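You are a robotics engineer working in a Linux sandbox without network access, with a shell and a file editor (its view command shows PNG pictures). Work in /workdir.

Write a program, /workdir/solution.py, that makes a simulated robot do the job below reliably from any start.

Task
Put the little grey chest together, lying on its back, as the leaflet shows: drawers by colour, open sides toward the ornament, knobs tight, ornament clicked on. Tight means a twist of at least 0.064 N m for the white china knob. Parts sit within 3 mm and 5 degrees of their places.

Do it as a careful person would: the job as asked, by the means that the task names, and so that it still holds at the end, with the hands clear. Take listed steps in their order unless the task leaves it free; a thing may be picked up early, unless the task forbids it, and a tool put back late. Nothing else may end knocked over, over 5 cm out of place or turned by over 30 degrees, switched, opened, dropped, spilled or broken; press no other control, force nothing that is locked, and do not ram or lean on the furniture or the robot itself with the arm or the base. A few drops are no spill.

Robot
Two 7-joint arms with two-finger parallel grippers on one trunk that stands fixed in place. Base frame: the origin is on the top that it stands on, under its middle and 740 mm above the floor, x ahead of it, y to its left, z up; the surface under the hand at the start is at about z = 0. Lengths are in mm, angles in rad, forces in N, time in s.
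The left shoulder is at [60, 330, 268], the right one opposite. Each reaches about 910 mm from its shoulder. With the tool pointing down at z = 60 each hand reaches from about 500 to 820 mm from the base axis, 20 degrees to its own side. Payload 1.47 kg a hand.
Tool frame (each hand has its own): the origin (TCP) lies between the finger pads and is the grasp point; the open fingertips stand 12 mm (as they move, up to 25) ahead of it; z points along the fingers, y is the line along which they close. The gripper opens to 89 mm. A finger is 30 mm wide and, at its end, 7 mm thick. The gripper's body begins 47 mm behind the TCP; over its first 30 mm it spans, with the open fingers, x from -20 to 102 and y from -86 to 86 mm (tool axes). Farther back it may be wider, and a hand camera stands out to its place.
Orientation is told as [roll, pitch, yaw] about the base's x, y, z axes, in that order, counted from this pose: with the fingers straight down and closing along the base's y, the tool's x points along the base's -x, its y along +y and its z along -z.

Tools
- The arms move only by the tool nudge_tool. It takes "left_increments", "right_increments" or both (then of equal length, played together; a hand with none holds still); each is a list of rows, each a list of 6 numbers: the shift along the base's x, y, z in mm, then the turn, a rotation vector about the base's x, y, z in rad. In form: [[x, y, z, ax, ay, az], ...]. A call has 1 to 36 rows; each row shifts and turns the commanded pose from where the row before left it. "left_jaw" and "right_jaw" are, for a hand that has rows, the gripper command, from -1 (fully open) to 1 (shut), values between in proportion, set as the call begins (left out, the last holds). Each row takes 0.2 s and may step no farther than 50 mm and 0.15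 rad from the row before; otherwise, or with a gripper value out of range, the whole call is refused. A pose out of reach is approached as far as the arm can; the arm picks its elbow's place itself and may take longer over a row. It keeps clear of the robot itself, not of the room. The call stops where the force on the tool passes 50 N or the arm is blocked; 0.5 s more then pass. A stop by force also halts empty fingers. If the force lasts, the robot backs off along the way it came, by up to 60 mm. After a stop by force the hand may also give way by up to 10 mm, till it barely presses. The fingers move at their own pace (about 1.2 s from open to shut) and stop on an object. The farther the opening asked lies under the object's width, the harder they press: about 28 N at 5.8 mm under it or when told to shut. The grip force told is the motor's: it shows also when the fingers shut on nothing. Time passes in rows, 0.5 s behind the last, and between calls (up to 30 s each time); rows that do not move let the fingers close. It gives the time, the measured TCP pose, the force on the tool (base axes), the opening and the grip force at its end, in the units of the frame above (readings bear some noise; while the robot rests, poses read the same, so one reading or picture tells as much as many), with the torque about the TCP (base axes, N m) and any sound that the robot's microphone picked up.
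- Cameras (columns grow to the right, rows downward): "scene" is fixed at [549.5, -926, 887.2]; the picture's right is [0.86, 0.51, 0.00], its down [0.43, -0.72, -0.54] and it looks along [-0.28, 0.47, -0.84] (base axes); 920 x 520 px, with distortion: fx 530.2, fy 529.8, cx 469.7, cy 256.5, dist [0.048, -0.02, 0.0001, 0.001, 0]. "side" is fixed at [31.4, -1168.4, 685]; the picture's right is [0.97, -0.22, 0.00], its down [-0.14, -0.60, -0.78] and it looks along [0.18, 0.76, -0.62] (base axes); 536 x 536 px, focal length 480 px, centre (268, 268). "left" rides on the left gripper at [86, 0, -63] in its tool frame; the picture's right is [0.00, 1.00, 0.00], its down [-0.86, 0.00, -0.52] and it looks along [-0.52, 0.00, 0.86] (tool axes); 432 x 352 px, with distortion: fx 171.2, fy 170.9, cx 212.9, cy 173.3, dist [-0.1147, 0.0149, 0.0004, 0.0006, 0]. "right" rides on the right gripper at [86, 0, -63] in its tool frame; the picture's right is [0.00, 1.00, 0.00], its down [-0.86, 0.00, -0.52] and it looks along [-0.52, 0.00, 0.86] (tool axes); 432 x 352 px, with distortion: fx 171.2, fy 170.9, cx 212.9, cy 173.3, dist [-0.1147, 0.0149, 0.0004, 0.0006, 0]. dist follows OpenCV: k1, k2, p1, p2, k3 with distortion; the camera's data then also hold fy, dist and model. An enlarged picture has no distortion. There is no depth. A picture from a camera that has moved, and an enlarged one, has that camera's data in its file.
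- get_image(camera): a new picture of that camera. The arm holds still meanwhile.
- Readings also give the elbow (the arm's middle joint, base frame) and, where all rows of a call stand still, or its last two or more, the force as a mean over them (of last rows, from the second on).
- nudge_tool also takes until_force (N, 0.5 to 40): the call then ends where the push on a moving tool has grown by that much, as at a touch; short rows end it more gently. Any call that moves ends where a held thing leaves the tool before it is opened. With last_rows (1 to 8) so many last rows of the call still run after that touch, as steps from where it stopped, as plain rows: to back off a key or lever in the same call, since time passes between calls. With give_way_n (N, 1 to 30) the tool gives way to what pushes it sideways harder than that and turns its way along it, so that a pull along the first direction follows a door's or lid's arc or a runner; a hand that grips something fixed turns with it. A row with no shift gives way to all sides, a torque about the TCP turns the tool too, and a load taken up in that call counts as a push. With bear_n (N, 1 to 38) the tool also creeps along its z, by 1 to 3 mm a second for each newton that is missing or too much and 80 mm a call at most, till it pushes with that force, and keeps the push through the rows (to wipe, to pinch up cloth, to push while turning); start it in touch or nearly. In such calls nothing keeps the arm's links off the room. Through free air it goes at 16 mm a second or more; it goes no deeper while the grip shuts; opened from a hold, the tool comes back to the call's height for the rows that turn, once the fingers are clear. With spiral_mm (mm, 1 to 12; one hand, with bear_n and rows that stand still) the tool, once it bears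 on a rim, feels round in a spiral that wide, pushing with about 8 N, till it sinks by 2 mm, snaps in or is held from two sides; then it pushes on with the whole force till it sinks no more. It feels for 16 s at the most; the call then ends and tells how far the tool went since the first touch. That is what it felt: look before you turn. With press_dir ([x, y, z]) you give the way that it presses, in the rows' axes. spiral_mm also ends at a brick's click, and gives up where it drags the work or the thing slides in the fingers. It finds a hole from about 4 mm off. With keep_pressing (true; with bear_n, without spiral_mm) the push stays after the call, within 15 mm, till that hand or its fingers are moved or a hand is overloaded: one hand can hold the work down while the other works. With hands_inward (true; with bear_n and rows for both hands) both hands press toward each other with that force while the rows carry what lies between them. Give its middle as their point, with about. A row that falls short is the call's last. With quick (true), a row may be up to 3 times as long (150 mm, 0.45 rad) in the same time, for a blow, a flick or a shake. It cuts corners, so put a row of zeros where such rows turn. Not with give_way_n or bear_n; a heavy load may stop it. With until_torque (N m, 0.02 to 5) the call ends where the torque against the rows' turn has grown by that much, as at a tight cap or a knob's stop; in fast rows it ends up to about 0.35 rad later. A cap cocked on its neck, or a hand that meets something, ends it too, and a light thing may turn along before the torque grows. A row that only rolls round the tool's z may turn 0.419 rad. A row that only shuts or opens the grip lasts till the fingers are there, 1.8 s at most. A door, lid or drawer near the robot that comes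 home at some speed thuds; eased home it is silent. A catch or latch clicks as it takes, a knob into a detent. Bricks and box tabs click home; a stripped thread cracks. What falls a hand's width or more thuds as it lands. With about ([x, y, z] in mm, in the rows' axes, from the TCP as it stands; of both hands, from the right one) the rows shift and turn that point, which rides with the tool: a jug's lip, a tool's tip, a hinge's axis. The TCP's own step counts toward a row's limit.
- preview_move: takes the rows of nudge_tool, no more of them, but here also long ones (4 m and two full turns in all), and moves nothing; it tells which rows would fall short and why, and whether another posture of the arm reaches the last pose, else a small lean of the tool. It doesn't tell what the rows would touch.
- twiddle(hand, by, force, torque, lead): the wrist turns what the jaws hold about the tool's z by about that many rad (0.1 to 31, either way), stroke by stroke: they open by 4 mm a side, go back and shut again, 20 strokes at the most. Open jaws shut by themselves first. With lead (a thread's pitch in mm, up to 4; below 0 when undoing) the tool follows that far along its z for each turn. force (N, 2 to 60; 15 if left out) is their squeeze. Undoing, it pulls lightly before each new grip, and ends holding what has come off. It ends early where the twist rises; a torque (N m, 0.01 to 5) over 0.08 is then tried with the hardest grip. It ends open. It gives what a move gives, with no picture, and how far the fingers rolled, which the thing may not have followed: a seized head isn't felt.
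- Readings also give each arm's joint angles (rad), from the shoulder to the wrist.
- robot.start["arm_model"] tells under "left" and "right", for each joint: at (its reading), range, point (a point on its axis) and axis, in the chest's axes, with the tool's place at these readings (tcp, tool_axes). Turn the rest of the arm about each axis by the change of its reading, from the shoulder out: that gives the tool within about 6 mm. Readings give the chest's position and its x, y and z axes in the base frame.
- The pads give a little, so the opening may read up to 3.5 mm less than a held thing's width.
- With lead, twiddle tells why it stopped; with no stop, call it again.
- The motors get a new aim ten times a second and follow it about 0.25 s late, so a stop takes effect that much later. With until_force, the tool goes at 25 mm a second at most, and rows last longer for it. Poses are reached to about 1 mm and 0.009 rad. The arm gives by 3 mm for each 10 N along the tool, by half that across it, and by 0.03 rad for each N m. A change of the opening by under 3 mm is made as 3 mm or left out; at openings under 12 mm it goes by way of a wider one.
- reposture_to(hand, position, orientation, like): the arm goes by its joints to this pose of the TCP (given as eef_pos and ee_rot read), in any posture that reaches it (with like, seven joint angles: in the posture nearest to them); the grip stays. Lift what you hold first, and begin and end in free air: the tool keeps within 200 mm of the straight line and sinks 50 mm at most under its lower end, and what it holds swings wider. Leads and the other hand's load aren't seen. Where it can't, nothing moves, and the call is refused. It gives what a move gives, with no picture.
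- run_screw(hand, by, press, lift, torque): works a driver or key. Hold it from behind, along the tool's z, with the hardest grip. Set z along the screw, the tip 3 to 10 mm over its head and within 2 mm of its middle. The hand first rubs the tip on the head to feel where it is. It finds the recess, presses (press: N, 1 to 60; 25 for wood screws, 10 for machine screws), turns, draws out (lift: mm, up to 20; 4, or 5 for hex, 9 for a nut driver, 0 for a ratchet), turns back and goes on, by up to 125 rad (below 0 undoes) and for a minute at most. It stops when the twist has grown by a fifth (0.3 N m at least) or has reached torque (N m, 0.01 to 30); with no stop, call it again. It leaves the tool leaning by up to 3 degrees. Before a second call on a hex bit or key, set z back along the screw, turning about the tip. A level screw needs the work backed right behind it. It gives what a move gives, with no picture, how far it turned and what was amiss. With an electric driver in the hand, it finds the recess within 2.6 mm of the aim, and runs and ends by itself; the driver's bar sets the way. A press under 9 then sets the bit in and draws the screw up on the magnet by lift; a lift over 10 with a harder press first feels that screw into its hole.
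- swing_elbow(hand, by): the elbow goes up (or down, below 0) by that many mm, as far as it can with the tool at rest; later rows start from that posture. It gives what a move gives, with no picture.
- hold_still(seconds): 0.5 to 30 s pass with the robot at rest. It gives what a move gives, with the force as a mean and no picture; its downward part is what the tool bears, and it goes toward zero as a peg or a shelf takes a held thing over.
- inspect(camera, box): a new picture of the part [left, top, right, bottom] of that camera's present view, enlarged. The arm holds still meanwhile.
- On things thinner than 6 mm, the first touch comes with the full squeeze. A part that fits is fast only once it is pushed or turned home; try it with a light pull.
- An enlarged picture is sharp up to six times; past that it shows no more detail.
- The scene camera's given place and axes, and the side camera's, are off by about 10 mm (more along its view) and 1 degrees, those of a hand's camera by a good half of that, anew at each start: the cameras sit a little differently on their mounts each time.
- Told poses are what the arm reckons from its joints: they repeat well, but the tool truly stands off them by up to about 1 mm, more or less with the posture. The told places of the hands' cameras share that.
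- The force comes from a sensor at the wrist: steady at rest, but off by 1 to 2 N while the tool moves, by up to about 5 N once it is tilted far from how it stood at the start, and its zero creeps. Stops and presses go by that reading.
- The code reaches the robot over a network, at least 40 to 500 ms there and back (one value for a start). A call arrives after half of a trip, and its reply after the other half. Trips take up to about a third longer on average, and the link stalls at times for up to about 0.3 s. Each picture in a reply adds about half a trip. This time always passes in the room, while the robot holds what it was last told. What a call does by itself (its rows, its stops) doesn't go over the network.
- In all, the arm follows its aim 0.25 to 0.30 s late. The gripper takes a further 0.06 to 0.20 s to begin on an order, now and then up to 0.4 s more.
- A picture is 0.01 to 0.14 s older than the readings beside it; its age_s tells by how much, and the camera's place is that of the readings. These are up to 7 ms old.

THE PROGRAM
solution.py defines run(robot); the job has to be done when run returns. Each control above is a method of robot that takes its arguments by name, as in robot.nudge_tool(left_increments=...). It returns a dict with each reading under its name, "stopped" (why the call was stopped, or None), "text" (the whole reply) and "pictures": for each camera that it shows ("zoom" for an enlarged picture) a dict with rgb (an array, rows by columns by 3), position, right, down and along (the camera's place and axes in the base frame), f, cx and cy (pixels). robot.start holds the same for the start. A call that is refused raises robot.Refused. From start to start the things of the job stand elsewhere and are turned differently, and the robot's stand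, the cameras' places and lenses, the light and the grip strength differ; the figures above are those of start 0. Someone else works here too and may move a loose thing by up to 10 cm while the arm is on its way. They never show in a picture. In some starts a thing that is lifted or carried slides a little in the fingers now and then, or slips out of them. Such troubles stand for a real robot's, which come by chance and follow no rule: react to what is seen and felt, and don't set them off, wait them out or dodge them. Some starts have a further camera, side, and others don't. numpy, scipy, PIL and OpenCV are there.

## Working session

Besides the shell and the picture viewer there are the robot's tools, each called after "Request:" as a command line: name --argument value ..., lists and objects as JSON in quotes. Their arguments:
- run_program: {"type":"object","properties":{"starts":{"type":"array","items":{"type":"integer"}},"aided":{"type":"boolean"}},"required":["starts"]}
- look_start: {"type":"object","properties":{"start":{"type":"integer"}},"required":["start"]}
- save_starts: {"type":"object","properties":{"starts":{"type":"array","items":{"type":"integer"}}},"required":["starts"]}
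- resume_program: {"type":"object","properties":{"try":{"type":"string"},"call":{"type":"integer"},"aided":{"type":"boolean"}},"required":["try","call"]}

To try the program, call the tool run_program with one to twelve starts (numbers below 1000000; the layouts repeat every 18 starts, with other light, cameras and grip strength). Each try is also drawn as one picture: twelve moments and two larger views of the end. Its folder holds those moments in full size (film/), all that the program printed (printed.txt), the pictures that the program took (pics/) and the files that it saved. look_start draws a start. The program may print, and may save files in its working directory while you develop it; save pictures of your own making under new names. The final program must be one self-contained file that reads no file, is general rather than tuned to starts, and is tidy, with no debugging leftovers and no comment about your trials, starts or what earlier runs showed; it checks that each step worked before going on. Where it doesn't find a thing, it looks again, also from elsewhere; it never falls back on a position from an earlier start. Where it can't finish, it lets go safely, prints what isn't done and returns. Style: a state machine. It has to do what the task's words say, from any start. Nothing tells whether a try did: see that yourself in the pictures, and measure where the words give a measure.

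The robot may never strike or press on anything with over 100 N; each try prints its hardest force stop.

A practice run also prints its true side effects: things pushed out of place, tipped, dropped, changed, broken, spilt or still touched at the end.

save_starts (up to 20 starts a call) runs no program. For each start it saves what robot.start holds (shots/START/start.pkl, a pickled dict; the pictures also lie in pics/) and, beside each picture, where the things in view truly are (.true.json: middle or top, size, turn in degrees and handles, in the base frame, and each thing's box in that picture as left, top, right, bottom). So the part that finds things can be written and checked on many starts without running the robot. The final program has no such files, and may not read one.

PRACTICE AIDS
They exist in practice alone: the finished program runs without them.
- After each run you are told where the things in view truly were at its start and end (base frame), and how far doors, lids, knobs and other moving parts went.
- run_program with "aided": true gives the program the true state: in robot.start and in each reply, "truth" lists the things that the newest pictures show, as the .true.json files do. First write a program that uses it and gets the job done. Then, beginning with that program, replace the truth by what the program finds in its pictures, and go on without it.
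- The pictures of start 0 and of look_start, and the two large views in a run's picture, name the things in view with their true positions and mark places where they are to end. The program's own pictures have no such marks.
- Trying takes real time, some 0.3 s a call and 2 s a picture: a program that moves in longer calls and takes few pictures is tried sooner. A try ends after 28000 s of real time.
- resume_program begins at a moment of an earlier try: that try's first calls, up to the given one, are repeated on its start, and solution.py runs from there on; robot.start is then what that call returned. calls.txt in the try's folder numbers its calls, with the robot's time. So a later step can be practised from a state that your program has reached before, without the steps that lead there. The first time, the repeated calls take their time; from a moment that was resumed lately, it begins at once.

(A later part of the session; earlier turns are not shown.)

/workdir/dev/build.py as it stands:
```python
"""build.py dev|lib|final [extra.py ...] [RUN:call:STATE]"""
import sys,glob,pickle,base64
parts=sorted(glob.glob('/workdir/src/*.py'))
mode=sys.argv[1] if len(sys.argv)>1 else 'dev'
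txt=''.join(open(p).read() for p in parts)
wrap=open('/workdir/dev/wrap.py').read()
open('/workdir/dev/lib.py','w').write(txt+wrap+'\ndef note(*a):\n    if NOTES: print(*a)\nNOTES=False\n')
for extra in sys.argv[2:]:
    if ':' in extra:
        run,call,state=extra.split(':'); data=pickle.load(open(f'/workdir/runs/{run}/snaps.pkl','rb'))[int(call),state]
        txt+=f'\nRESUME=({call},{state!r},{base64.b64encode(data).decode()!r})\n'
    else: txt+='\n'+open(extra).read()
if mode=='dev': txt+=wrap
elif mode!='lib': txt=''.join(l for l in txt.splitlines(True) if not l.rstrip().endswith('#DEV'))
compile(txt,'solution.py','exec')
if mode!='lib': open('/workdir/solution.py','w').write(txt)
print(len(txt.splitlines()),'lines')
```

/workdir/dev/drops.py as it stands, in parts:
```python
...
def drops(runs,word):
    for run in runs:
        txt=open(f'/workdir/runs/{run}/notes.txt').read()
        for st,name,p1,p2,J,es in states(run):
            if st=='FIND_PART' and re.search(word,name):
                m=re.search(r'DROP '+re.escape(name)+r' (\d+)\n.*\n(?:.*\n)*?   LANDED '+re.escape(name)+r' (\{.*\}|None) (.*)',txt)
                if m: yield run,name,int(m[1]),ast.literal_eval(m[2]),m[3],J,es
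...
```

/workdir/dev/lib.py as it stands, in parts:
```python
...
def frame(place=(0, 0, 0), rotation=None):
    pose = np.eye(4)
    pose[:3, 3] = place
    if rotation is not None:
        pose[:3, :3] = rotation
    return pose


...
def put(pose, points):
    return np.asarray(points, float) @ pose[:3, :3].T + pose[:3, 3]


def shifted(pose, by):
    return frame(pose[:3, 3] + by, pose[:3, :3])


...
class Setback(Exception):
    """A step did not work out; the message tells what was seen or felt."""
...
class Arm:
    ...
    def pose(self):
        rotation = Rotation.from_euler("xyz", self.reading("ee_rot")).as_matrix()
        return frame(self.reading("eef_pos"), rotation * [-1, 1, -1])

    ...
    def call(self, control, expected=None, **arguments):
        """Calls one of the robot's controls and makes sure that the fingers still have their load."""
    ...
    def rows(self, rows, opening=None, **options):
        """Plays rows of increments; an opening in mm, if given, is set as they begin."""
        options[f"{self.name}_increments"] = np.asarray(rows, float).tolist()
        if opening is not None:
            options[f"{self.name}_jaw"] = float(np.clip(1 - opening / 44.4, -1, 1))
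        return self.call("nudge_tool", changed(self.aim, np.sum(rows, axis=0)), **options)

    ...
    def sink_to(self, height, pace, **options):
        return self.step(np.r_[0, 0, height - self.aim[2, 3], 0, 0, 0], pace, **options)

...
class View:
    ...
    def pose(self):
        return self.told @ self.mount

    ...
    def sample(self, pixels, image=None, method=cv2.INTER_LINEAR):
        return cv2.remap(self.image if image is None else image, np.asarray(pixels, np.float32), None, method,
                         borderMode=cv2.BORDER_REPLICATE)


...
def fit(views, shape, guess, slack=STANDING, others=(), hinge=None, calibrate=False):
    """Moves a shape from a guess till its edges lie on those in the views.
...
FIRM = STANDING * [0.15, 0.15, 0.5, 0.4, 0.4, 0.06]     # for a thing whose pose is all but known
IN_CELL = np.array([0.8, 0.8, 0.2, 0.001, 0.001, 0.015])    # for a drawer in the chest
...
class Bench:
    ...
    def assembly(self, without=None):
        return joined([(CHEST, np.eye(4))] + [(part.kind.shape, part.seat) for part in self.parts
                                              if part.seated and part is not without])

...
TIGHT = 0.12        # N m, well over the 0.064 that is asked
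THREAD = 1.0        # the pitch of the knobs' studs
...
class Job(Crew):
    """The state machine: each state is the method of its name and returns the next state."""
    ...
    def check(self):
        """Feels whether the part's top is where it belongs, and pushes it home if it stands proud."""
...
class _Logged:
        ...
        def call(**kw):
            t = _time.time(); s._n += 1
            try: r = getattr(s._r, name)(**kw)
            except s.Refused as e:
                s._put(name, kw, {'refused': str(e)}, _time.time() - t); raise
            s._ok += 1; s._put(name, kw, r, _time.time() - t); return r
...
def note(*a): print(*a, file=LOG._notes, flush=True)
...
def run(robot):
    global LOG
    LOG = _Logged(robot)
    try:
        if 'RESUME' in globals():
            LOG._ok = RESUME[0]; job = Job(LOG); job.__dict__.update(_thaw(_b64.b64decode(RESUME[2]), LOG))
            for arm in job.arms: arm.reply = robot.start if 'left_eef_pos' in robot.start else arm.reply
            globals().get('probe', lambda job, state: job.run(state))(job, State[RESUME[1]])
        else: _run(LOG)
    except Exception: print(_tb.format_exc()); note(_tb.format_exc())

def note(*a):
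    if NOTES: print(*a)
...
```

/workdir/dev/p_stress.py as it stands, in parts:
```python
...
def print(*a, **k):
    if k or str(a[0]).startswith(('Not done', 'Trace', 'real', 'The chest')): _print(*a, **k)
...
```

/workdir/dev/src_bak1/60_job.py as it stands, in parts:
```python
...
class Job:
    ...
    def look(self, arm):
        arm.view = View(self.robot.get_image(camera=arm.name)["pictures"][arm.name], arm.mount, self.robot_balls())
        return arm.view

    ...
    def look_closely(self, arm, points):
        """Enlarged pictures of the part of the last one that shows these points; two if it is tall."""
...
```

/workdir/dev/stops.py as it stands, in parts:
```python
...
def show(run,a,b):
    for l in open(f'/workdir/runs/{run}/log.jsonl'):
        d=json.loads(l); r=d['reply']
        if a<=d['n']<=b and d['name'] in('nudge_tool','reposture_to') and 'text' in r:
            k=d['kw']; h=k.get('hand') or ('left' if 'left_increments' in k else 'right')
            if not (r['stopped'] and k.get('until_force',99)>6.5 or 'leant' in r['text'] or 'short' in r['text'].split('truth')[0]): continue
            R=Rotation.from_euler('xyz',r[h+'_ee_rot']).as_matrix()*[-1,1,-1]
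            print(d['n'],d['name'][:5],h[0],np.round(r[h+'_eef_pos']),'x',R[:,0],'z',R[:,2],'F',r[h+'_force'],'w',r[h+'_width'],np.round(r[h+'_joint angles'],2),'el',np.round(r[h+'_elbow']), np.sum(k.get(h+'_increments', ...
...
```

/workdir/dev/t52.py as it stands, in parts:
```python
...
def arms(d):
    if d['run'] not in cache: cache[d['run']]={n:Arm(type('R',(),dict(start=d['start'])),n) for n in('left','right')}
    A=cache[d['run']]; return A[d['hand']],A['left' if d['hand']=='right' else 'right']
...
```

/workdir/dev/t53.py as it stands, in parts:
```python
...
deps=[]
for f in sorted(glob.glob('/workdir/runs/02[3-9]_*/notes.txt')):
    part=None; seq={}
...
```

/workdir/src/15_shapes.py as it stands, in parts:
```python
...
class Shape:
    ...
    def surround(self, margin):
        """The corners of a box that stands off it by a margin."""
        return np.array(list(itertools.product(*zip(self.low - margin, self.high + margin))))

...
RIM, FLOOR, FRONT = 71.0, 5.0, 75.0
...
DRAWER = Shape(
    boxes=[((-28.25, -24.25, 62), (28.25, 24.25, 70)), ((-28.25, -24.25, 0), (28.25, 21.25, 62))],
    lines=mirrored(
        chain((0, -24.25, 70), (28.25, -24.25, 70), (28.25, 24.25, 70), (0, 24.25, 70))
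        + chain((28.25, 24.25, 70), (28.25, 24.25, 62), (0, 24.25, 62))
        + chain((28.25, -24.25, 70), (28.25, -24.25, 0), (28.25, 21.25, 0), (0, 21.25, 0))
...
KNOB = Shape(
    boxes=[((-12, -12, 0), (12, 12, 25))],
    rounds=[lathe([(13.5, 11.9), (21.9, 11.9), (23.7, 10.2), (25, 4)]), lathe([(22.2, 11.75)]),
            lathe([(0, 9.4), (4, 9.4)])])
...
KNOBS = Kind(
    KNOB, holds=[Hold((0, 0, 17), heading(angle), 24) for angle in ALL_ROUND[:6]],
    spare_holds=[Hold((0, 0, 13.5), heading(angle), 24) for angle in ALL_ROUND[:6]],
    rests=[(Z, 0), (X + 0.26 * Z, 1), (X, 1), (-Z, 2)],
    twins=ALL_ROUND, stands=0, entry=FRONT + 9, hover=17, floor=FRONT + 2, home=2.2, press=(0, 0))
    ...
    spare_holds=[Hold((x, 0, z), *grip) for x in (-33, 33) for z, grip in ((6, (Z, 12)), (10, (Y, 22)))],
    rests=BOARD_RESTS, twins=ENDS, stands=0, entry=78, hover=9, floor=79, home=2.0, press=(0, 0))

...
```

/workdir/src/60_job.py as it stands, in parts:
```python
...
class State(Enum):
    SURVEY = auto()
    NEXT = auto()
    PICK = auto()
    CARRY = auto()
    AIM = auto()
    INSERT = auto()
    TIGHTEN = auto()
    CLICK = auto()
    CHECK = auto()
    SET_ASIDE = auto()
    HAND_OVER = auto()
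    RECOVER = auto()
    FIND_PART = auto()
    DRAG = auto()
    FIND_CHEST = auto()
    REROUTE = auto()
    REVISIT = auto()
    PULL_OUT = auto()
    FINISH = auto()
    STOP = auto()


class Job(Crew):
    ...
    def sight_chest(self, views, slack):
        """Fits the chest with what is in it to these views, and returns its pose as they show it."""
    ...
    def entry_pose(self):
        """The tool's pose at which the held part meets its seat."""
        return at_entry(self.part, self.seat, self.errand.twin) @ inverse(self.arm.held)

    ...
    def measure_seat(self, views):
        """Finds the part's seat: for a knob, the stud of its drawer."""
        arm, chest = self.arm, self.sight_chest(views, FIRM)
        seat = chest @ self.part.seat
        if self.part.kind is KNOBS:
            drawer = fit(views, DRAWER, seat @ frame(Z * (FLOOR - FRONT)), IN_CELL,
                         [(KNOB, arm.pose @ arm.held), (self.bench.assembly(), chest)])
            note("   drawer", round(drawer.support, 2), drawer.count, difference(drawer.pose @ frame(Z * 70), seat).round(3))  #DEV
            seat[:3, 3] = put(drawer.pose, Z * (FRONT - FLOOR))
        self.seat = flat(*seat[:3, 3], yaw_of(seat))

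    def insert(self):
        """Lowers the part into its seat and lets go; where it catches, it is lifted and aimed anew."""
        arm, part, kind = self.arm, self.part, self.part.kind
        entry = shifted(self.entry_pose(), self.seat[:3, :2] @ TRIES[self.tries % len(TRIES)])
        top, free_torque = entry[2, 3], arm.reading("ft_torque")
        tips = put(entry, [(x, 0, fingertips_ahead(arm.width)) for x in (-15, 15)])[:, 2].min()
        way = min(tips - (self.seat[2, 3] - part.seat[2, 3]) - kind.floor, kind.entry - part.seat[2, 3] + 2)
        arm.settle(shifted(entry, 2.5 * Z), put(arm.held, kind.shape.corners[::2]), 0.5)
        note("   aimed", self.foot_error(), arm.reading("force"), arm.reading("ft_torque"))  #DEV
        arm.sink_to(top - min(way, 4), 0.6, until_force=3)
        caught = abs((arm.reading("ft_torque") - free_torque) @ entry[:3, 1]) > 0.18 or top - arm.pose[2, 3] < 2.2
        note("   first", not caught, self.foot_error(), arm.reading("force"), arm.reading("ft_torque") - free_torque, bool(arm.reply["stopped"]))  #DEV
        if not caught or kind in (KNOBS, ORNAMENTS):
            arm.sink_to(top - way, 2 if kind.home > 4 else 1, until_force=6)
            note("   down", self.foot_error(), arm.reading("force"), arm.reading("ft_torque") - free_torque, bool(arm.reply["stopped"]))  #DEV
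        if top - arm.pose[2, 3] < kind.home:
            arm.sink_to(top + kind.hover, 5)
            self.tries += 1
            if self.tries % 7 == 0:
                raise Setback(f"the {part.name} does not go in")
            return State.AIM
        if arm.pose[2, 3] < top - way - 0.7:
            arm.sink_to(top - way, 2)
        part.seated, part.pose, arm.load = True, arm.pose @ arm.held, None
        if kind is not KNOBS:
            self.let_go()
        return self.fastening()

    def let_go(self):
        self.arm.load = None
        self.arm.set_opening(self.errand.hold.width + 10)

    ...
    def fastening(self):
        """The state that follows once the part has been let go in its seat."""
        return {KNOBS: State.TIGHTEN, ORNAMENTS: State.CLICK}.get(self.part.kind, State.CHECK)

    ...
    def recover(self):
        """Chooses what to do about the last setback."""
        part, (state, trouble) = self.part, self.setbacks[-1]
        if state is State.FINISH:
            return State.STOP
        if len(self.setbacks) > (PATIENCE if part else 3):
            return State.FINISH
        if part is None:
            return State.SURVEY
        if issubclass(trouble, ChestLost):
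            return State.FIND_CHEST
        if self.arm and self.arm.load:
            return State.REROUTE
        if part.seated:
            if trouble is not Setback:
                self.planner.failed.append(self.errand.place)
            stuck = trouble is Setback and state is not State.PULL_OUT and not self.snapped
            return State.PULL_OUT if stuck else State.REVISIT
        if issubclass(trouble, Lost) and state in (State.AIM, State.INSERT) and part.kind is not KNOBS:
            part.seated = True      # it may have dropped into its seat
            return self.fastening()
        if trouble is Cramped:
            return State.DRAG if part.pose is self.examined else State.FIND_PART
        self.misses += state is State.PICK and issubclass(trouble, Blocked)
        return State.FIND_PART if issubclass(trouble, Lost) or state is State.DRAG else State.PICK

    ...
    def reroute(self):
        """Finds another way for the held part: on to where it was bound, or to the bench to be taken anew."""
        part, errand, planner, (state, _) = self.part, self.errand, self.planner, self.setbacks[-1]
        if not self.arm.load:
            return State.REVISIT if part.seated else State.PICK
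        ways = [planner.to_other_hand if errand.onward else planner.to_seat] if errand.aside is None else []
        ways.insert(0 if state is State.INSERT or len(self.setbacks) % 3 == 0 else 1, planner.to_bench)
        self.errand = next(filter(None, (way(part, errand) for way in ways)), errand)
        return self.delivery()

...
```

```bash
cd /workdir && cat > /tmp/e.py <<'EOF'
import sys; sys.path.insert(0,'/workdir')
from dev.ed import *
sub('15_shapes.py','floor=79, home=2.0','floor=79, home=1.5')
sub('60_job.py',
'    INSERT = auto()\n','    INSERT = auto()\n    BACK_OFF = auto()\n',
'''        arm, chest = self.arm, self.sight_chest(views, FIRM)
        seat = chest @ self.part.seat
        if self.part.kind is KNOBS:
            drawer = fit(views, DRAWER, seat @ frame(Z * (FLOOR - FRONT)), IN_CELL,
                         [(KNOB, arm.pose @ arm.held), (self.bench.assembly(), chest)])
''','''        seat = self.sight_chest(views, FIRM) @ self.part.seat
        if self.part.kind is KNOBS:
            drawer = self.fit_drawer(views, seat, IN_CELL)
''',
'''    def insert(self):
        """Lowers the part into its seat and lets go; where it catches, it is lifted and aimed anew."""
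''','''    def fit_drawer(self, views, front, slack):
        """Fits the drawer under the held knob, with its front near a pose."""
        others = [(KNOB, self.arm.pose @ self.arm.held), (self.bench.assembly(), self.bench.chest)]
        return fit(views, DRAWER, front @ frame(Z * (FLOOR - FRONT)), slack, others)

    def insert(self):
        """Lowers the part into its seat, as far as it goes without force."""
''',
'''            arm.sink_to(top + kind.hover, 5)
            self.tries += 1
            if self.tries % 7 == 0:
                raise Setback(f"the {part.name} does not go in")
            return State.AIM
        if arm.pose[2, 3] < top - way - 0.7:
            arm.sink_to(top - way, 2)
        part.seated, part.pose, arm.load = True, arm.pose @ arm.held, None
        if kind is not KNOBS:
            self.let_go()
        return self.fastening()
''','''            return State.BACK_OFF
        if arm.pose[2, 3] < top - way - 0.7:
            arm.sink_to(top - way, 2)
        return self.leave_in_seat()

    def back_off(self):
        """Lifts a part that has not gone in, to aim anew; a knob that brings its drawer along has caught after all."""
        arm, part, low = self.arm, self.part, self.arm.pose[2, 3]
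        arm.sink_to(self.entry_pose()[2, 3] + part.kind.hover, 5)
        if part.kind is KNOBS:
            views = [self.look(arm)]
            views += self.look_closely(arm, put(self.seat, KNOB.surround(20)))
            stayed, rose = (self.fit_drawer(views, shifted(self.seat, by * Z), FIRM) for by in (0, arm.pose[2, 3] - low))
            note("   hangs", round(stayed.support, 2), round(rose.support, 2))  #DEV
            if rose.support > stayed.support:
                arm.sink_to(low, 1, until_force=6)
                return self.leave_in_seat()
        self.tries += 1
        if self.tries % 7 == 0:
            raise Setback(f"the {part.name} does not go in")
        return State.AIM

    def leave_in_seat(self):
        """Counts the part as seated; only a knob stays between the fingers."""
        arm, part = self.arm, self.part
        part.seated, part.pose, arm.load = True, arm.pose @ arm.held, None
        if part.kind is not KNOBS:
            self.let_go()
        return self.fastening()
''',
'state in (State.AIM, State.INSERT) and part.kind','state in (State.AIM, State.INSERT, State.BACK_OFF) and part.kind',
'ways.insert(0 if state is State.INSERT or','ways.insert(0 if state is State.BACK_OFF or')
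EOF
python /tmp/e.py && awk 'length>120 && !/#DEV/' src/*.py; grep -h "left the fingers" runs/0[12]*/notes.txt runs/0[12]*/printed.txt 2>/dev/null | wc -l; for d in runs/01[6-9]* runs/02*; do grep -q DROP $d/notes.txt 2>/dev/null || grep -H "!!!.*left the fingers" $d/notes.txt 2>/dev/null; done | sed 's/runs\///;s/\/notes.txt//' | cut -c1-100
```

```text
            stayed, rose = (self.fit_drawer(views, shifted(self.seat, by * Z), FIRM) for by in (0, arm.pose[2, 3] - low))
143
020_start37:!!! PICK: the yellow drawer left the fingers
020_start40:!!! PICK: the right short divider left the fingers
020_start40:!!! PICK: the teal drawer left the fingers
020_start48:!!! PULL_OUT: the ornament left the fingers
020_start48:!!! AIM: the ornament left the fingers
020_start48:!!! PULL_OUT: the ornament left the fingers
020_start48:!!! PULL_OUT: the ornament left the fingers
022_start43:!!! PICK: the long divider left the fingers
022_start45:!!! CARRY: the blue drawer left the fingers
022_start49:!!! PICK: the pink drawer left the fingers
026_start54:!!! PICK: the pink drawer left the fingers
026_start54:!!! PICK: the teal drawer left the fingers
026_start60:!!! PICK: the pink drawer left the fingers
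026_start60:!!! PICK: the pink drawer left the fingers
027_start67:!!! PICK: the teal drawer left the fingers
027_start67:!!! PICK: the teal drawer left the fingers
027_start81:!!! PICK: the pink drawer left the fingers
027_start81:!!! PICK: the pink drawer left the fingers
```

```bash
cd /workdir && python - <<'EOF'
import sys; sys.path.insert(0,'/workdir')
from dev.ed import *
sub('60_job.py','''            stayed, rose = (self.fit_drawer(views, shifted(self.seat, by * Z), FIRM) for by in (0, arm.pose[2, 3] - low))
''','''            stayed, rose = (self.fit_drawer(views, shifted(self.seat, lift * Z), FIRM)
                            for lift in (0, arm.pose[2, 3] - low))
''')
import json,re,glob
for run in '020_start37 020_start40 022_start43 022_start45 022_start49 026_start54 026_start60 027_start67 027_start81'.split():
    prev=None
    for l in open(f'/workdir/runs/{run}/log.jsonl'):
        d=json.loads(l); r=d['reply']
        if 'left_width' not in r: continue
        if prev is not None:
            for h in ('left','right'):
                if prev[h+'_width']>4 and r[h+'_width']<prev[h+'_width']-2.5 and h+'_jaw' not in d['kw'] and d['name']!='twiddle':
                    print(run,d['n'],d['name'],round(r['clock']),prev[h+'_eef_pos'],r[h+'_eef_pos'],r[h+'_width'],r.get('stopped'))
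        prev=r
EOF
```

```text
020_start37 239 nudge_tool 435 [208.8, 439.0, 78.3] [208.4, 438.6, 129.6] 15.9 stopped in row 5 (left hand): the held thing left the tool; the commanded pose is now the measured one
020_start37 240 nudge_tool 436 [208.4, 438.6, 129.6] [208.5, 438.9, 163.0] 0.0 None
020_start40 111 nudge_tool 222 [367.8, -547.8, 83.3] [366.9, -547.5, 156.7] 0.0 stopped in row 7 (right hand): the held thing left the tool; the commanded pose is now the measured one
020_start40 466 nudge_tool 805 [331.0, 43.3, 78.3] [330.5, 44.0, 162.3] 23.2 stopped in row 7 (left hand): the held thing left the tool; the commanded pose is now the measured one
020_start40 467 nudge_tool 807 [330.5, 44.0, 162.3] [331.6, 42.7, 240.4] 0.0 None
022_start43 65 nudge_tool 179 [455.1, -155.9, 83.8] [455.1, -156.2, 168.2] 0.0 stopped in row 7 (right hand): the held thing left the tool; the commanded pose is now the measured one
022_start45 300 reposture_to 530 [211.9, 144.5, 239.5] [235.3, 109.2, 243.8] 6.5 stopped (right hand): the held thing left the tool; the commanded pose is now the measured one
022_start45 301 reposture_to 532 [235.3, 109.2, 243.8] [182.8, -23.7, 340.6] 0.0 None
022_start49 224 nudge_tool 405 [426.8, -81.4, 162.6] [427.8, -79.7, 240.5] 19.7 stopped in row 4 (left hand): the held thing left the tool; the commanded pose is now the measured one
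022_start49 225 reposture_to 408 [427.8, -79.7, 240.5] [390.5, 626.4, 311.5] 0.0 None
026_start54 245 nudge_tool 544 [458.6, -122.2, 162.8] [457.8, -122.6, 234.6] 22.5 stopped in row 4 (right hand): the held thing left the tool; the commanded pose is now the measured one
026_start54 246 reposture_to 549 [457.8, -122.6, 234.6] [380.1, -90.2, 330.6] 0.0 None
026_start54 417 nudge_tool 927 [543.4, -27.1, 78.2] [542.8, -27.2, 141.4] 4.5 stopped in row 6 (right hand): the held thing left the tool; the commanded pose is now the measured one
026_start54 418 nudge_tool 928 [542.8, -27.2, 141.4] [542.4, -27.3, 163.2] 0.0 None
026_start60 259 nudge_tool 617 [433.6, -235.8, 162.6] [433.7, -235.3, 240.2] 24.4 stopped in row 4 (right hand): the held thing left the tool; the commanded pose is now the measured one
026_start60 260 reposture_to 621 [433.7, -235.3, 240.2] [379.8, -380.3, 330.4] 0.0 None
026_start60 288 nudge_tool 688 [333.1, -262.5, 123.3] [326.7, -290.4, 195.7] 14.5 stopped in row 4 (right hand): the held thing left the tool; the commanded pose is now the measured one
026_start60 289 nudge_tool 690 [326.7, -290.4, 195.7] [323.2, -306.3, 240.0] 0.0 None
027_start67 331 nudge_tool 573 [427.6, 59.7, 163.4] [428.7, 59.6, 240.4] 45.2 stopped in row 4 (left hand): the held thing left the tool; the commanded pose is now the measured one
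027_start67 332 reposture_to 575 [428.7, 59.6, 240.4] [380.2, 90.0, 330.6] 0.0 None
027_start67 390 nudge_tool 687 [249.4, 48.2, 163.7] [249.4, 50.0, 238.7] 10.8 stopped in row 4 (left hand): the held thing left the tool; the commanded pose is now the measured one
027_start67 391 reposture_to 689 [249.4, 50.0, 238.7] [250.4, 130.4, 330.6] 0.0 None
027_start81 241 nudge_tool 423 [403.1, 155.3, 78.1] [403.3, 155.6, 135.5] 0.0 stopped in row 5 (left hand): the held thing left the tool; the commanded pose is now the measured one
027_start81 302 nudge_tool 529 [488.3, 179.2, 163.1] [486.9, 179.4, 239.8] 45.9 stopped in row 4 (left hand): the held thing left the tool; the commanded pose is now the measured one
027_start81 303 reposture_to 534 [486.9, 179.4, 239.8] [379.6, 90.1, 329.9] 0.0 None
```

```bash
cd /workdir && cat > dev/p_stress2.py <<'EOF'
import random
class StressJob(Job):
    """Drops knobs and the ornament on purpose; forces one back-off."""
    def next(self):
        state = Job.next(self)
        KNOBS.home = 2.2
        if self.part is not None:
            i = self.bench.parts.index(self.part)
            self.to_drop = i in self.dropping
            if i == self.doubting: KNOBS.home = 7
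        return state
    def back_off(self):
        KNOBS.home = 2.2
        return Job.back_off(self)
    def tighten(self):
        if self.bench.parts.index(self.part) != self.doubting:
            self.arm.call("twiddle", hand=self.arm.name, by=0.5, lead=THREAD, torque=TIGHT)
            self.part.done = True
            return State.NEXT
        return Job.tighten(self)
    def rise(self, arm):
        if arm.load and getattr(self, 'to_drop', 0):
            self.to_drop -= 1
            h = random.uniform(50, 170)
            arm.rows([[0, 0, 14, 0, 0, 0]] * int(h // 14))
            part, arm.load = arm.load, None
            arm.rows([[*np.random.normal(0, 2, 2), 14, 0, 0, 0]] * 3, arm.width + 8)
            note('   DROP', self.part.name, round(h))
            arm.load = part
            arm.rows([[0] * 6] * 8, 0)
        Job.rise(self, arm)
def _run(robot):
    job = StressJob(robot); seed = int(abs(job.arms[0].pose[0, 3] * 1000 + job.arms[1].pose[1, 3] * 77)) % 100000; random.seed(seed); np.random.seed(seed)
    job.doubting = 9
    job.dropping = [15] + random.sample(range(10, 15), 2)
    job.run()
EOF
python dev/build.py dev dev/p_stress2.py
```

```text
2290 lines
```

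Request:
run_program --starts '[0,3,5,6,7,9,12,13]'

```text
start 0: the program ran to its end; ended at 2131 s after 892 calls; force stops 0; side effects: none; picture: runs/028_start0/film.png
truly, at the start (base frame, mm): little grey chest middle [373.0, -365.0, 39.0], turned -4.0 degrees; long divider middle [457.0, -676.0, 41.0], turned -101.0 degrees; short divider middle [379.0, -661.0, 41.0], turned -101.0 degrees; short divider middle [418.0, -669.0, 41.0], turned -101.0 degrees; small pink drawer middle [458.0, -122.0, 40.0], turned 87.0 degrees; small yellow drawer middle [104.0, -208.0, 40.0], turned 21.0 degrees; small green drawer middle [368.0, -54.0, 40.0], turned 95.0 degrees; small teal drawer middle [543.0, -26.0, 40.0], turned 175.0 degrees; small blue drawer middle [200.0, -187.0, 40.0], turned 50.0 degrees; small purple drawer middle [339.0, -139.0, 40.0], turned -55.0 degrees; white china knob middle [143.0, -429.0, 13.0], turned -29.0 degrees; white china knob middle [262.0, -511.0, 13.0], turned 70.0 degrees; white china knob middle [100.0, -634.0, 13.0], turned 110.0 degrees; white china knob middle [381.0, -527.0, 13.0], turned -53.0 degrees; white china knob middle [203.0, -613.0, 13.0], turned -53.0 degrees; white china knob middle [254.0, -613.0, 13.0], turned -124.0 degrees
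truly, at the end (base frame, mm): little grey chest middle [374.0, -368.0, 39.0], turned -3.0 degrees; long divider middle [374.0, -375.0, 38.0], turned -3.0 degrees; short divider middle [342.0, -374.0, 38.0], turned -93.0 degrees; short divider middle [406.0, -377.0, 38.0], turned -93.0 degrees; small pink drawer middle [312.0, -344.0, 45.0], turned -3.0 degrees; small yellow drawer middle [376.0, -347.0, 45.0], turned -4.0 degrees; small green drawer middle [439.0, -351.0, 45.0], turned -2.0 degrees; small teal drawer middle [309.0, -399.0, 45.0], turned -3.0 degrees; small blue drawer middle [372.0, -403.0, 45.0], turned -3.0 degrees; small purple drawer middle [437.0, -406.0, 45.0], turned -3.0 degrees; white china knob middle [312.0, -344.0, 94.0], turned 116.0 degrees; white china knob middle [372.0, -403.0, 94.0], turned 69.0 degrees; white china knob middle [309.0, -399.0, 94.0], turned 139.0 degrees; white china knob middle [439.0, -351.0, 88.0], turned -22.0 degrees; white china knob middle [437.0, -406.0, 94.0], turned -24.0 degrees; white china knob middle [376.0, -347.0, 94.0], turned 24.0 degrees
PICK: the purple drawer left the fingers
HAND_OVER: the purple drawer left the fingers
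PICK: the yellow drawer's knob left the fingers
PICK: what lies there does not look like the yellow drawer's knob
PICK: the pink drawer's knob left the fingers
PICK: the fingers closed to 0 mm, not on the teal drawer's knob
PICK: the ornament left the fingers
The chest is put together.
real time 2016 calls 892 MB 291 cpu 150

start 3: the program ran to its end; ended at 2396 s after 1165 calls; force stops 0; side effects: none; picture: runs/028_start3/film.png
truly, at the start (base frame, mm): little grey chest middle [278.0, 201.0, 39.0], turned -89.0 degrees; long divider middle [427.0, -65.0, 41.0], turned -91.0 degrees; short divider middle [347.0, -63.0, 41.0], turned -91.0 degrees; short divider middle [387.0, -64.0, 41.0], turned -91.0 degrees; small pink drawer middle [391.0, 397.0, 40.0], turned -108.0 degrees; small yellow drawer middle [219.0, 372.0, 40.0], turned -137.0 degrees; small green drawer middle [314.0, 534.0, 40.0], turned -54.0 degrees; small teal drawer middle [442.0, 522.0, 40.0], turned 84.0 degrees; small blue drawer middle [141.0, 477.0, 40.0], turned 159.0 degrees; small purple drawer middle [307.0, 430.0, 40.0], turned -110.0 degrees; white china knob middle [112.0, 138.0, 13.0], turned 155.0 degrees; white china knob middle [216.0, 46.0, 13.0], turned -72.0 degrees; white china knob middle [151.0, -115.0, 13.0], turned 29.0 degrees; white china knob middle [412.0, 156.0, 13.0], turned -105.0 degrees; white china knob middle [270.0, 24.0, 13.0], turned 4.0 degrees; white china knob middle [261.0, -117.0, 13.0], turned 5.0 degrees
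truly, at the end (base frame, mm): little grey chest middle [280.0, 207.0, 39.0], turned -89.0 degrees; long divider middle [273.0, 207.0, 38.0], turned -89.0 degrees; short divider middle [273.0, 239.0, 38.0], turned 1.0 degrees; short divider middle [273.0, 175.0, 38.0], turned 1.0 degrees; small pink drawer middle [300.0, 272.0, 45.0], turned -89.0 degrees; small yellow drawer middle [302.0, 208.0, 45.0], turned -89.0 degrees; small green drawer middle [301.0, 143.0, 45.0], turned -89.0 degrees; small teal drawer middle [245.0, 271.0, 45.0], turned -89.0 degrees; small blue drawer middle [245.0, 207.0, 45.0], turned -89.0 degrees; small purple drawer middle [246.0, 142.0, 45.0], turned -89.0 degrees; white china knob middle [245.0, 271.0, 94.0], turned 74.0 degrees; white china knob middle [246.0, 142.0, 94.0], turned -69.0 degrees; white china knob middle [245.0, 207.0, 94.0], turned 31.0 degrees; white china knob middle [302.0, 208.0, 94.0], turned 30.0 degrees; white china knob middle [300.0, 272.0, 94.0], turned 6.0 degrees; white china knob middle [301.0, 143.0, 88.0], turned 37.0 degrees
PICK: the yellow drawer's knob left the fingers
PICK: what lies there does not look like the yellow drawer's knob
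PICK: the teal drawer's knob left the fingers
PICK: the right arm cannot go down from this posture
PICK: the teal drawer's knob is not where it was
PICK: the left hand fell short: stopped in row 9 (left hand): the arm was blocked (forearm on something outside); the commanded pose is now the measured one
PICK: the fingers closed to 0 mm, not on the ornament
PICK: no hand has room to take the ornament
PICK: the ornament left the fingers
PICK: no hand has room to take the ornament
PICK: no hand has room to take the ornament
PICK: no hand has room to take the ornament
The chest is put together.
real time 2265 calls 1165 MB 301 cpu 232

start 5: the program ran to its end; ended at 4028 s after 2105 calls; force stops 0; side effects: none; picture: runs/028_start5/film.png
truly, at the start (base frame, mm): little grey chest middle [296.0, 29.0, 39.0], turned -79.0 degrees; long divider middle [463.0, -205.0, 41.0], turned -99.0 degrees; short divider middle [384.0, -192.0, 41.0], turned -99.0 degrees; short divider middle [424.0, -199.0, 41.0], turned -99.0 degrees; small pink drawer middle [459.0, 160.0, 40.0], turned -26.0 degrees; small yellow drawer middle [216.0, 218.0, 40.0], turned -80.0 degrees; small green drawer middle [315.0, 250.0, 40.0], turned 99.0 degrees; small teal drawer middle [443.0, 369.0, 40.0], turned 17.0 degrees; small blue drawer middle [215.0, 330.0, 40.0], turned 166.0 degrees; small purple drawer middle [436.0, 274.0, 40.0], turned -134.0 degrees; white china knob middle [102.0, -80.0, 13.0], turned -171.0 degrees; white china knob middle [177.0, -236.0, 13.0], turned -93.0 degrees; white china knob middle [193.0, -317.0, 13.0], turned -138.0 degrees; white china knob middle [303.0, -159.0, 13.0], turned -69.0 degrees; white china knob middle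 [240.0, -184.0, 13.0], turned -68.0 degrees; white china knob middle [352.0, -292.0, 13.0], turned 178.0 degrees
truly, at the end (base frame, mm): little grey chest middle [300.0, 33.0, 39.0], turned -79.0 degrees; long divider middle [293.0, 32.0, 38.0], turned -79.0 degrees; short divider middle [287.0, 63.0, 38.0], turned 11.0 degrees; short divider middle [299.0, 0.0, 38.0], turned 11.0 degrees; small pink drawer middle [309.0, 99.0, 45.0], turned -79.0 degrees; small yellow drawer middle [321.0, 36.0, 45.0], turned -79.0 degrees; small green drawer middle [332.0, -26.0, 45.0], turned -79.0 degrees; small teal drawer middle [254.0, 89.0, 45.0], turned -81.0 degrees; small blue drawer middle [266.0, 26.0, 45.0], turned -80.0 degrees; small purple drawer middle [277.0, -37.0, 45.0], turned -80.0 degrees; white china knob middle [254.0, 89.0, 94.0], turned -71.0 degrees; white china knob middle [332.0, -26.0, 88.0], turned -82.0 degrees; white china knob middle [266.0, 26.0, 94.0], turned -170.0 degrees; white china knob middle [309.0, 99.0, 94.0], turned -87.0 degrees; white china knob middle [277.0, -37.0, 94.0], turned 20.0 degrees; white china knob middle [321.0, 36.0, 94.0], turned -168.0 degrees
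PICK: the purple drawer's knob left the fingers
PICK: the fingers closed to 0 mm, not on the blue drawer's knob
PICK: the teal drawer's knob left the fingers
FIND_PART: the teal drawer's knob is not in sight
FIND_PART: the teal drawer's knob is not in sight
FIND_PART: the teal drawer's knob is not in sight
FIND_PART: the teal drawer's knob is not in sight
FIND_PART: the teal drawer's knob is not in sight
FIND_PART: the teal drawer's knob is not in sight
FIND_PART: the teal drawer's knob is not in sight
FIND_PART: the teal drawer's knob is not in sight
FIND_PART: the teal drawer's knob is not in sight
PICK: the left arm finds no way across
PICK: the right hand fell short: stopped in row 9 (right hand): the force on the tool changed by as much as was asked; the commanded pose now lies on the row's line, as far along as the tool got
PICK: the left arm cannot go down from this posture
PICK: the teal drawer's knob is not where it was
PICK: the ornament left the fingers
The chest is put together.
real time 3812 calls 2105 MB 359 cpu 605

start 6: the program ran to its end; ended at 3124 s after 1423 calls; force stops 0; side effects: none; picture: runs/028_start6/film.png
truly, at the start (base frame, mm): little grey chest middle [321.0, -406.0, 39.0], turned 175.0 degrees; long divider middle [468.0, -663.0, 41.0], turned -85.0 degrees; short divider middle [388.0, -671.0, 41.0], turned -85.0 degrees; short divider middle [428.0, -667.0, 41.0], turned -85.0 degrees; small pink drawer middle [432.0, -235.0, 40.0], turned -92.0 degrees; small yellow drawer middle [222.0, -240.0, 40.0], turned 31.0 degrees; small green drawer middle [310.0, -83.0, 40.0], turned 109.0 degrees; small teal drawer middle [478.0, -108.0, 40.0], turned 10.0 degrees; small blue drawer middle [107.0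, -173.0, 40.0], turned -64.0 degrees; small purple drawer middle [327.0, -185.0, 40.0], turned -89.0 degrees; white china knob middle [121.0, -463.0, 13.0], turned -85.0 degrees; white china knob middle [168.0, -641.0, 13.0], turned 35.0 degrees; white china knob middle [210.0, -567.0, 13.0], turned 166.0 degrees; white china knob middle [397.0, -566.0, 13.0], turned 109.0 degrees; white china knob middle [276.0, -570.0, 13.0], turned 78.0 degrees; white china knob middle [350.0, -758.0, 13.0], turned -36.0 degrees
truly, at the end (base frame, mm): little grey chest middle [321.0, -406.0, 39.0], turned 175.0 degrees; long divider middle [322.0, -399.0, 38.0], turned 175.0 degrees; short divider middle [290.0, -396.0, 38.0], turned -95.0 degrees; short divider middle [354.0, -402.0, 38.0], turned -95.0 degrees; small pink drawer middle [383.0, -433.0, 45.0], turned 175.0 degrees; small yellow drawer middle [319.0, -427.0, 45.0], turned 175.0 degrees; small green drawer middle [255.0, -421.0, 45.0], turned 176.0 degrees; small teal drawer middle [388.0, -378.0, 45.0], turned 175.0 degrees; small blue drawer middle [324.0, -372.0, 45.0], turned 174.0 degrees; small purple drawer middle [261.0, -366.0, 45.0], turned 174.0 degrees; white china knob middle [324.0, -372.0, 94.0], turned 121.0 degrees; white china knob middle [388.0, -378.0, 94.0], turned 61.0 degrees; white china knob middle [261.0, -366.0, 94.0], turned -164.0 degrees; white china knob middle [383.0, -433.0, 94.0], turned 106.0 degrees; white china knob middle [319.0, -427.0, 94.0], turned 105.0 degrees; white china knob middle [255.0, -421.0, 88.0], turned 2.0 degrees
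PICK: the fingers closed to 0 mm, not on the yellow drawer
PICK: the yellow drawer left the fingers
PICK: the yellow drawer's knob left the fingers
FIND_PART: the yellow drawer's knob is not in sight
FIND_PART: the yellow drawer's knob is not in sight
FIND_PART: the yellow drawer's knob is not in sight
PICK: no hand has room to take the yellow drawer's knob
PICK: the purple drawer's knob left the fingers
FIND_PART: the purple drawer's knob is not in sight
FIND_PART: the purple drawer's knob is not in sight
PICK: what lies there does not look like the purple drawer's knob
PICK: the ornament left the fingers
The chest is put together.
real time 2909 calls 1423 MB 347 cpu 287

start 7: the program ran to its end; ended at 2060 s after 1051 calls; force stops 0; side effects: none; picture: runs/028_start7/film.png
truly, at the start (base frame, mm): little grey chest middle [359.0, 128.0, 39.0], turned -47.0 degrees; long divider middle [453.0, -156.0, 41.0], turned -102.0 degrees; short divider middle [375.0, -140.0, 41.0], turned -102.0 degrees; short divider middle [414.0, -148.0, 41.0], turned -102.0 degrees; small pink drawer middle [382.0, 331.0, 40.0], turned -81.0 degrees; small yellow drawer middle [192.0, 323.0, 40.0], turned -72.0 degrees; small green drawer middle [357.0, 436.0, 40.0], turned -14.0 degrees; small teal drawer middle [448.0, 454.0, 40.0], turned -149.0 degrees; small blue drawer middle [179.0, 441.0, 40.0], turned 85.0 degrees; small purple drawer middle [276.0, 346.0, 40.0], turned -14.0 degrees; white china knob middle [167.0, 49.0, 13.0], turned -73.0 degrees; white china knob middle [72.0, -90.0, 13.0], turned -93.0 degrees; white china knob middle [118.0, -143.0, 13.0], turned -100.0 degrees; white china knob middle [181.0, -38.0, 13.0], turned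 -126.0 degrees; white china knob middle [368.0, -43.0, 13.0], turned -174.0 degrees; white china knob middle [305.0, -95.0, 13.0], turned 68.0 degrees
truly, at the end (base frame, mm): little grey chest middle [359.0, 129.0, 39.0], turned -47.0 degrees; long divider middle [354.0, 124.0, 38.0], turned -47.0 degrees; short divider middle [376.0, 101.0, 38.0], turned -137.0 degrees; short divider middle [332.0, 147.0, 38.0], turned -137.0 degrees; small pink drawer middle [331.0, 190.0, 45.0], turned -47.0 degrees; small yellow drawer middle [375.0, 143.0, 45.0], turned -47.0 degrees; small green drawer middle [418.0, 96.0, 45.0], turned -46.0 degrees; small teal drawer middle [291.0, 151.0, 45.0], turned -48.0 degrees; small blue drawer middle [334.0, 105.0, 45.0], turned -47.0 degrees; small purple drawer middle [377.0, 58.0, 45.0], turned -47.0 degrees; white china knob middle [418.0, 96.0, 88.0], turned -28.0 degrees; white china knob middle [334.0, 105.0, 94.0], turned -18.0 degrees; white china knob middle [291.0, 151.0, 94.0], turned -83.0 degrees; white china knob middle [331.0, 190.0, 94.0], turned -111.0 degrees; white china knob middle [377.0, 58.0, 94.0], turned 93.0 degrees; white china knob middle [375.0, 143.0, 94.0], turned -124.0 degrees
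PICK: the left hand fell short: stopped in row 9 (left hand): the force on the tool changed by as much as was asked; the commanded pose now lies on the row's line, as far along as the tool got
PICK: the green drawer lies otherwise than it did
PICK: the yellow drawer's knob left the fingers
FIND_PART: the yellow drawer's knob is not in sight
PICK: the purple drawer's knob left the fingers
PICK: what lies there does not look like the purple drawer's knob
PICK: the ornament left the fingers
The chest is put together.
real time 2077 calls 1051 MB 316 cpu 187

start 9: the program ran to its end; ended at 1590 s after 760 calls; force stops 0; side effects: none; picture: runs/028_start9/film.png
truly, at the start (base frame, mm): little grey chest middle [316.0, -23.0, 39.0], turned -93.0 degrees; long divider middle [426.0, -285.0, 41.0], turned -88.0 degrees; short divider middle [346.0, -288.0, 41.0], turned -88.0 degrees; short divider middle [386.0, -287.0, 41.0], turned -88.0 degrees; small pink drawer middle [404.0, 156.0, 40.0], turned -89.0 degrees; small yellow drawer middle [113.0, 78.0, 40.0], turned 53.0 degrees; small green drawer middle [270.0, 280.0, 40.0], turned -18.0 degrees; small teal drawer middle [459.0, 279.0, 40.0], turned 67.0 degrees; small blue drawer middle [200.0, 159.0, 40.0], turned 7.0 degrees; small purple drawer middle [314.0, 160.0, 40.0], turned -83.0 degrees; white china knob middle [240.0, -209.0, 13.0], turned -140.0 degrees; white china knob middle [79.0, -97.0, 13.0], turned -105.0 degrees; white china knob middle [176.0, -158.0, 13.0], turned 168.0 degrees; white china knob middle [335.0, -172.0, 13.0], turned -4.0 degrees; white china knob middle [284.0, -259.0, 13.0], turned 0.0 degrees; white china knob middle [265.0, -340.0,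 13.0], turned -115.0 degrees
truly, at the end (base frame, mm): little grey chest middle [316.0, -23.0, 39.0], turned -93.0 degrees; long divider middle [309.0, -23.0, 38.0], turned -93.0 degrees; short divider middle [311.0, 9.0, 38.0], turned -3.0 degrees; short divider middle [307.0, -54.0, 38.0], turned -3.0 degrees; small pink drawer middle [342.0, 39.0, 45.0], turned -93.0 degrees; small yellow drawer middle [338.0, -25.0, 45.0], turned -94.0 degrees; small green drawer middle [334.0, -88.0, 45.0], turned -92.0 degrees; small teal drawer middle [285.0, 43.0, 45.0], turned -93.0 degrees; small blue drawer middle [282.0, -21.0, 45.0], turned -95.0 degrees; small purple drawer middle [279.0, -86.0, 45.0], turned -93.0 degrees; white china knob middle [282.0, -21.0, 94.0], turned -170.0 degrees; white china knob middle [-6.0, -86.0, 13.0], turned -140.0 degrees; white china knob middle [279.0, -86.0, 94.0], turned -46.0 degrees; white china knob middle [342.0, 39.0, 94.0], turned -6.0 degrees; white china knob middle [338.0, -25.0, 94.0], turned -3.0 degrees; white china knob middle [334.0, -88.0, 88.0], turned 64.0 degrees
PICK: the purple drawer's knob left the fingers
PICK: the right hand fell short: stopped in row 8 (right hand): the force on the tool changed by as much as was asked; the commanded pose now lies on the row's line, as far along as the tool got
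PICK: the left arm cannot go down from this posture
PICK: what lies there does not look like the purple drawer's knob
PICK: the fingers closed to 0 mm, not on the teal drawer's knob
FIND_PART: the left arm finds no way across
FIND_PART: the left arm finds no way across
FIND_PART: the left arm finds no way across
FIND_PART: the left arm finds no way across
FIND_PART: the left arm finds no way across
FIND_PART: the left arm finds no way across
FIND_PART: the left arm finds no way across
FIND_PART: the left arm finds no way across
FIND_PART: the left arm finds no way across
FIND_PART: the left arm finds no way across
FIND_PART: the left arm finds no way across
FIND_PART: the left arm finds no way across
FIND_PART: the left arm finds no way across
FIND_PART: the left arm finds no way across
FIND_PART: the left arm finds no way across
FIND_PART: the left arm finds no way across
FIND_PART: the left arm finds no way across
FIND_PART: the left arm finds no way across
FIND_PART: the left arm finds no way across
FIND_PART: the left arm finds no way across
Not done: teal drawer's knob, ornament
real time 1860 calls 760 MB 270 cpu 375

start 12: the program ran to its end; ended at 2041 s after 1070 calls; force stops 0; side effects: none; picture: runs/028_start12/film.png
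truly, at the start (base frame, mm): little grey chest middle [356.0, 101.0, 39.0], turned -92.0 degrees; long divider middle [421.0, -147.0, 41.0], turned -69.0 degrees; short divider middle [346.0, -175.0, 41.0], turned -69.0 degrees; short divider middle [384.0, -161.0, 41.0], turned -69.0 degrees; small pink drawer middle [405.0, 292.0, 40.0], turned 68.0 degrees; small yellow drawer middle [191.0, 297.0, 40.0], turned 162.0 degrees; small green drawer middle [338.0, 436.0, 40.0], turned -80.0 degrees; small teal drawer middle [435.0, 413.0, 40.0], turned -66.0 degrees; small blue drawer middle [213.0, 379.0, 40.0], turned 15.0 degrees; small purple drawer middle [302.0, 276.0, 40.0], turned -95.0 degrees; white china knob middle [198.0, -8.0, 13.0], turned 77.0 degrees; white china knob middle [187.0, -100.0, 13.0], turned -68.0 degrees; white china knob middle [83.0, -35.0, 13.0], turned -101.0 degrees; white china knob middle [196.0, 83.0, 13.0], turned -174.0 degrees; white china knob middle [206.0, -54.0, 13.0], turned -96.0 degrees; white china knob middle [279.0, -205.0, 13.0], turned -84.0 degrees
truly, at the end (base frame, mm): little grey chest middle [356.0, 101.0, 39.0], turned -93.0 degrees; long divider middle [349.0, 101.0, 38.0], turned -93.0 degrees; short divider middle [348.0, 69.0, 38.0], turned -3.0 degrees; short divider middle [351.0, 133.0, 38.0], turned -3.0 degrees; small pink drawer middle [381.0, 163.0, 45.0], turned -93.0 degrees; small yellow drawer middle [377.0, 99.0, 45.0], turned -94.0 degrees; small green drawer middle [374.0, 36.0, 45.0], turned -92.0 degrees; small teal drawer middle [325.0, 166.0, 45.0], turned -93.0 degrees; small blue drawer middle [321.0, 102.0, 45.0], turned -93.0 degrees; small purple drawer middle [319.0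, 39.0, 45.0], turned -93.0 degrees; white china knob middle [381.0, 163.0, 94.0], turned 111.0 degrees; white china knob middle [319.0, 39.0, 94.0], turned -67.0 degrees; white china knob middle [321.0, 102.0, 94.0], turned 169.0 degrees; white china knob middle [325.0, 166.0, 94.0], turned -144.0 degrees; white china knob middle [377.0, 99.0, 94.0], turned -97.0 degrees; white china knob middle [374.0, 36.0, 88.0], turned -53.0 degrees
PICK: the pink drawer's knob left the fingers
PICK: the teal drawer's knob left the fingers
PICK: what lies there does not look like the teal drawer's knob
FIND_PART: the teal drawer's knob is not in sight
PICK: the ornament left the fingers
The chest is put together.
real time 1971 calls 1070 MB 339 cpu 156

start 13: the program ran to its end; ended at 1731 s after 921 calls; force stops 0; side effects: none; picture: runs/028_start13/film.png
truly, at the start (base frame, mm): little grey chest middle [270.0, -244.0, 39.0], turned -90.0 degrees; long divider middle [425.0, -529.0, 41.0], turned -88.0 degrees; short divider middle [345.0, -531.0, 41.0], turned -88.0 degrees; short divider middle [385.0, -530.0, 41.0], turned -88.0 degrees; small pink drawer middle [427.0, -81.0, 40.0], turned -52.0 degrees; small yellow drawer middle [124.0, 16.0, 40.0], turned 68.0 degrees; small green drawer middle [308.0, 5.0, 40.0], turned -163.0 degrees; small teal drawer middle [428.0, 59.0, 40.0], turned -167.0 degrees; small blue drawer middle [117.0, -88.0, 40.0], turned -96.0 degrees; small purple drawer middle [325.0, -81.0, 40.0], turned -75.0 degrees; white china knob middle [147.0, -386.0, 13.0], turned 160.0 degrees; white china knob middle [61.0, -426.0, 13.0], turned 157.0 degrees; white china knob middle [154.0, -597.0, 13.0], turned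 -15.0 degrees; white china knob middle [263.0, -431.0, 13.0], turned -119.0 degrees; white china knob middle [242.0, -494.0, 13.0], turned 139.0 degrees; white china knob middle [220.0, -560.0, 13.0], turned 163.0 degrees
truly, at the end (base frame, mm): little grey chest middle [271.0, -244.0, 39.0], turned -90.0 degrees; long divider middle [264.0, -244.0, 38.0], turned -90.0 degrees; short divider middle [264.0, -276.0, 38.0], turned 0.0 degrees; short divider middle [264.0, -212.0, 38.0], turned 0.0 degrees; small pink drawer middle [292.0, -179.0, 45.0], turned -90.0 degrees; small yellow drawer middle [292.0, -244.0, 45.0], turned -91.0 degrees; small green drawer middle [292.0, -308.0, 45.0], turned -90.0 degrees; small teal drawer middle [236.0, -179.0, 45.0], turned -91.0 degrees; small blue drawer middle [236.0, -244.0, 45.0], turned -91.0 degrees; small purple drawer middle [237.0, -308.0, 45.0], turned -91.0 degrees; white china knob middle [237.0, -308.0, 94.0], turned -48.0 degrees; white china knob middle [236.0, -179.0, 94.0], turned 125.0 degrees; white china knob middle [236.0, -244.0, 94.0], turned -125.0 degrees; white china knob middle [292.0, -308.0, 88.0], turned -120.0 degrees; white china knob middle [292.0, -244.0, 94.0], turned 170.0 degrees; white china knob middle [292.0, -179.0, 94.0], turned -136.0 degrees
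PICK: the blue drawer's knob left the fingers
PICK: the teal drawer's knob left the fingers
FIND_PART: the teal drawer's knob is not in sight
SET_ASIDE: the teal drawer's knob meets something before it is down
PICK: the ornament left the fingers
The chest is put together.
real time 1648 calls 921 MB 344 cpu 125
```

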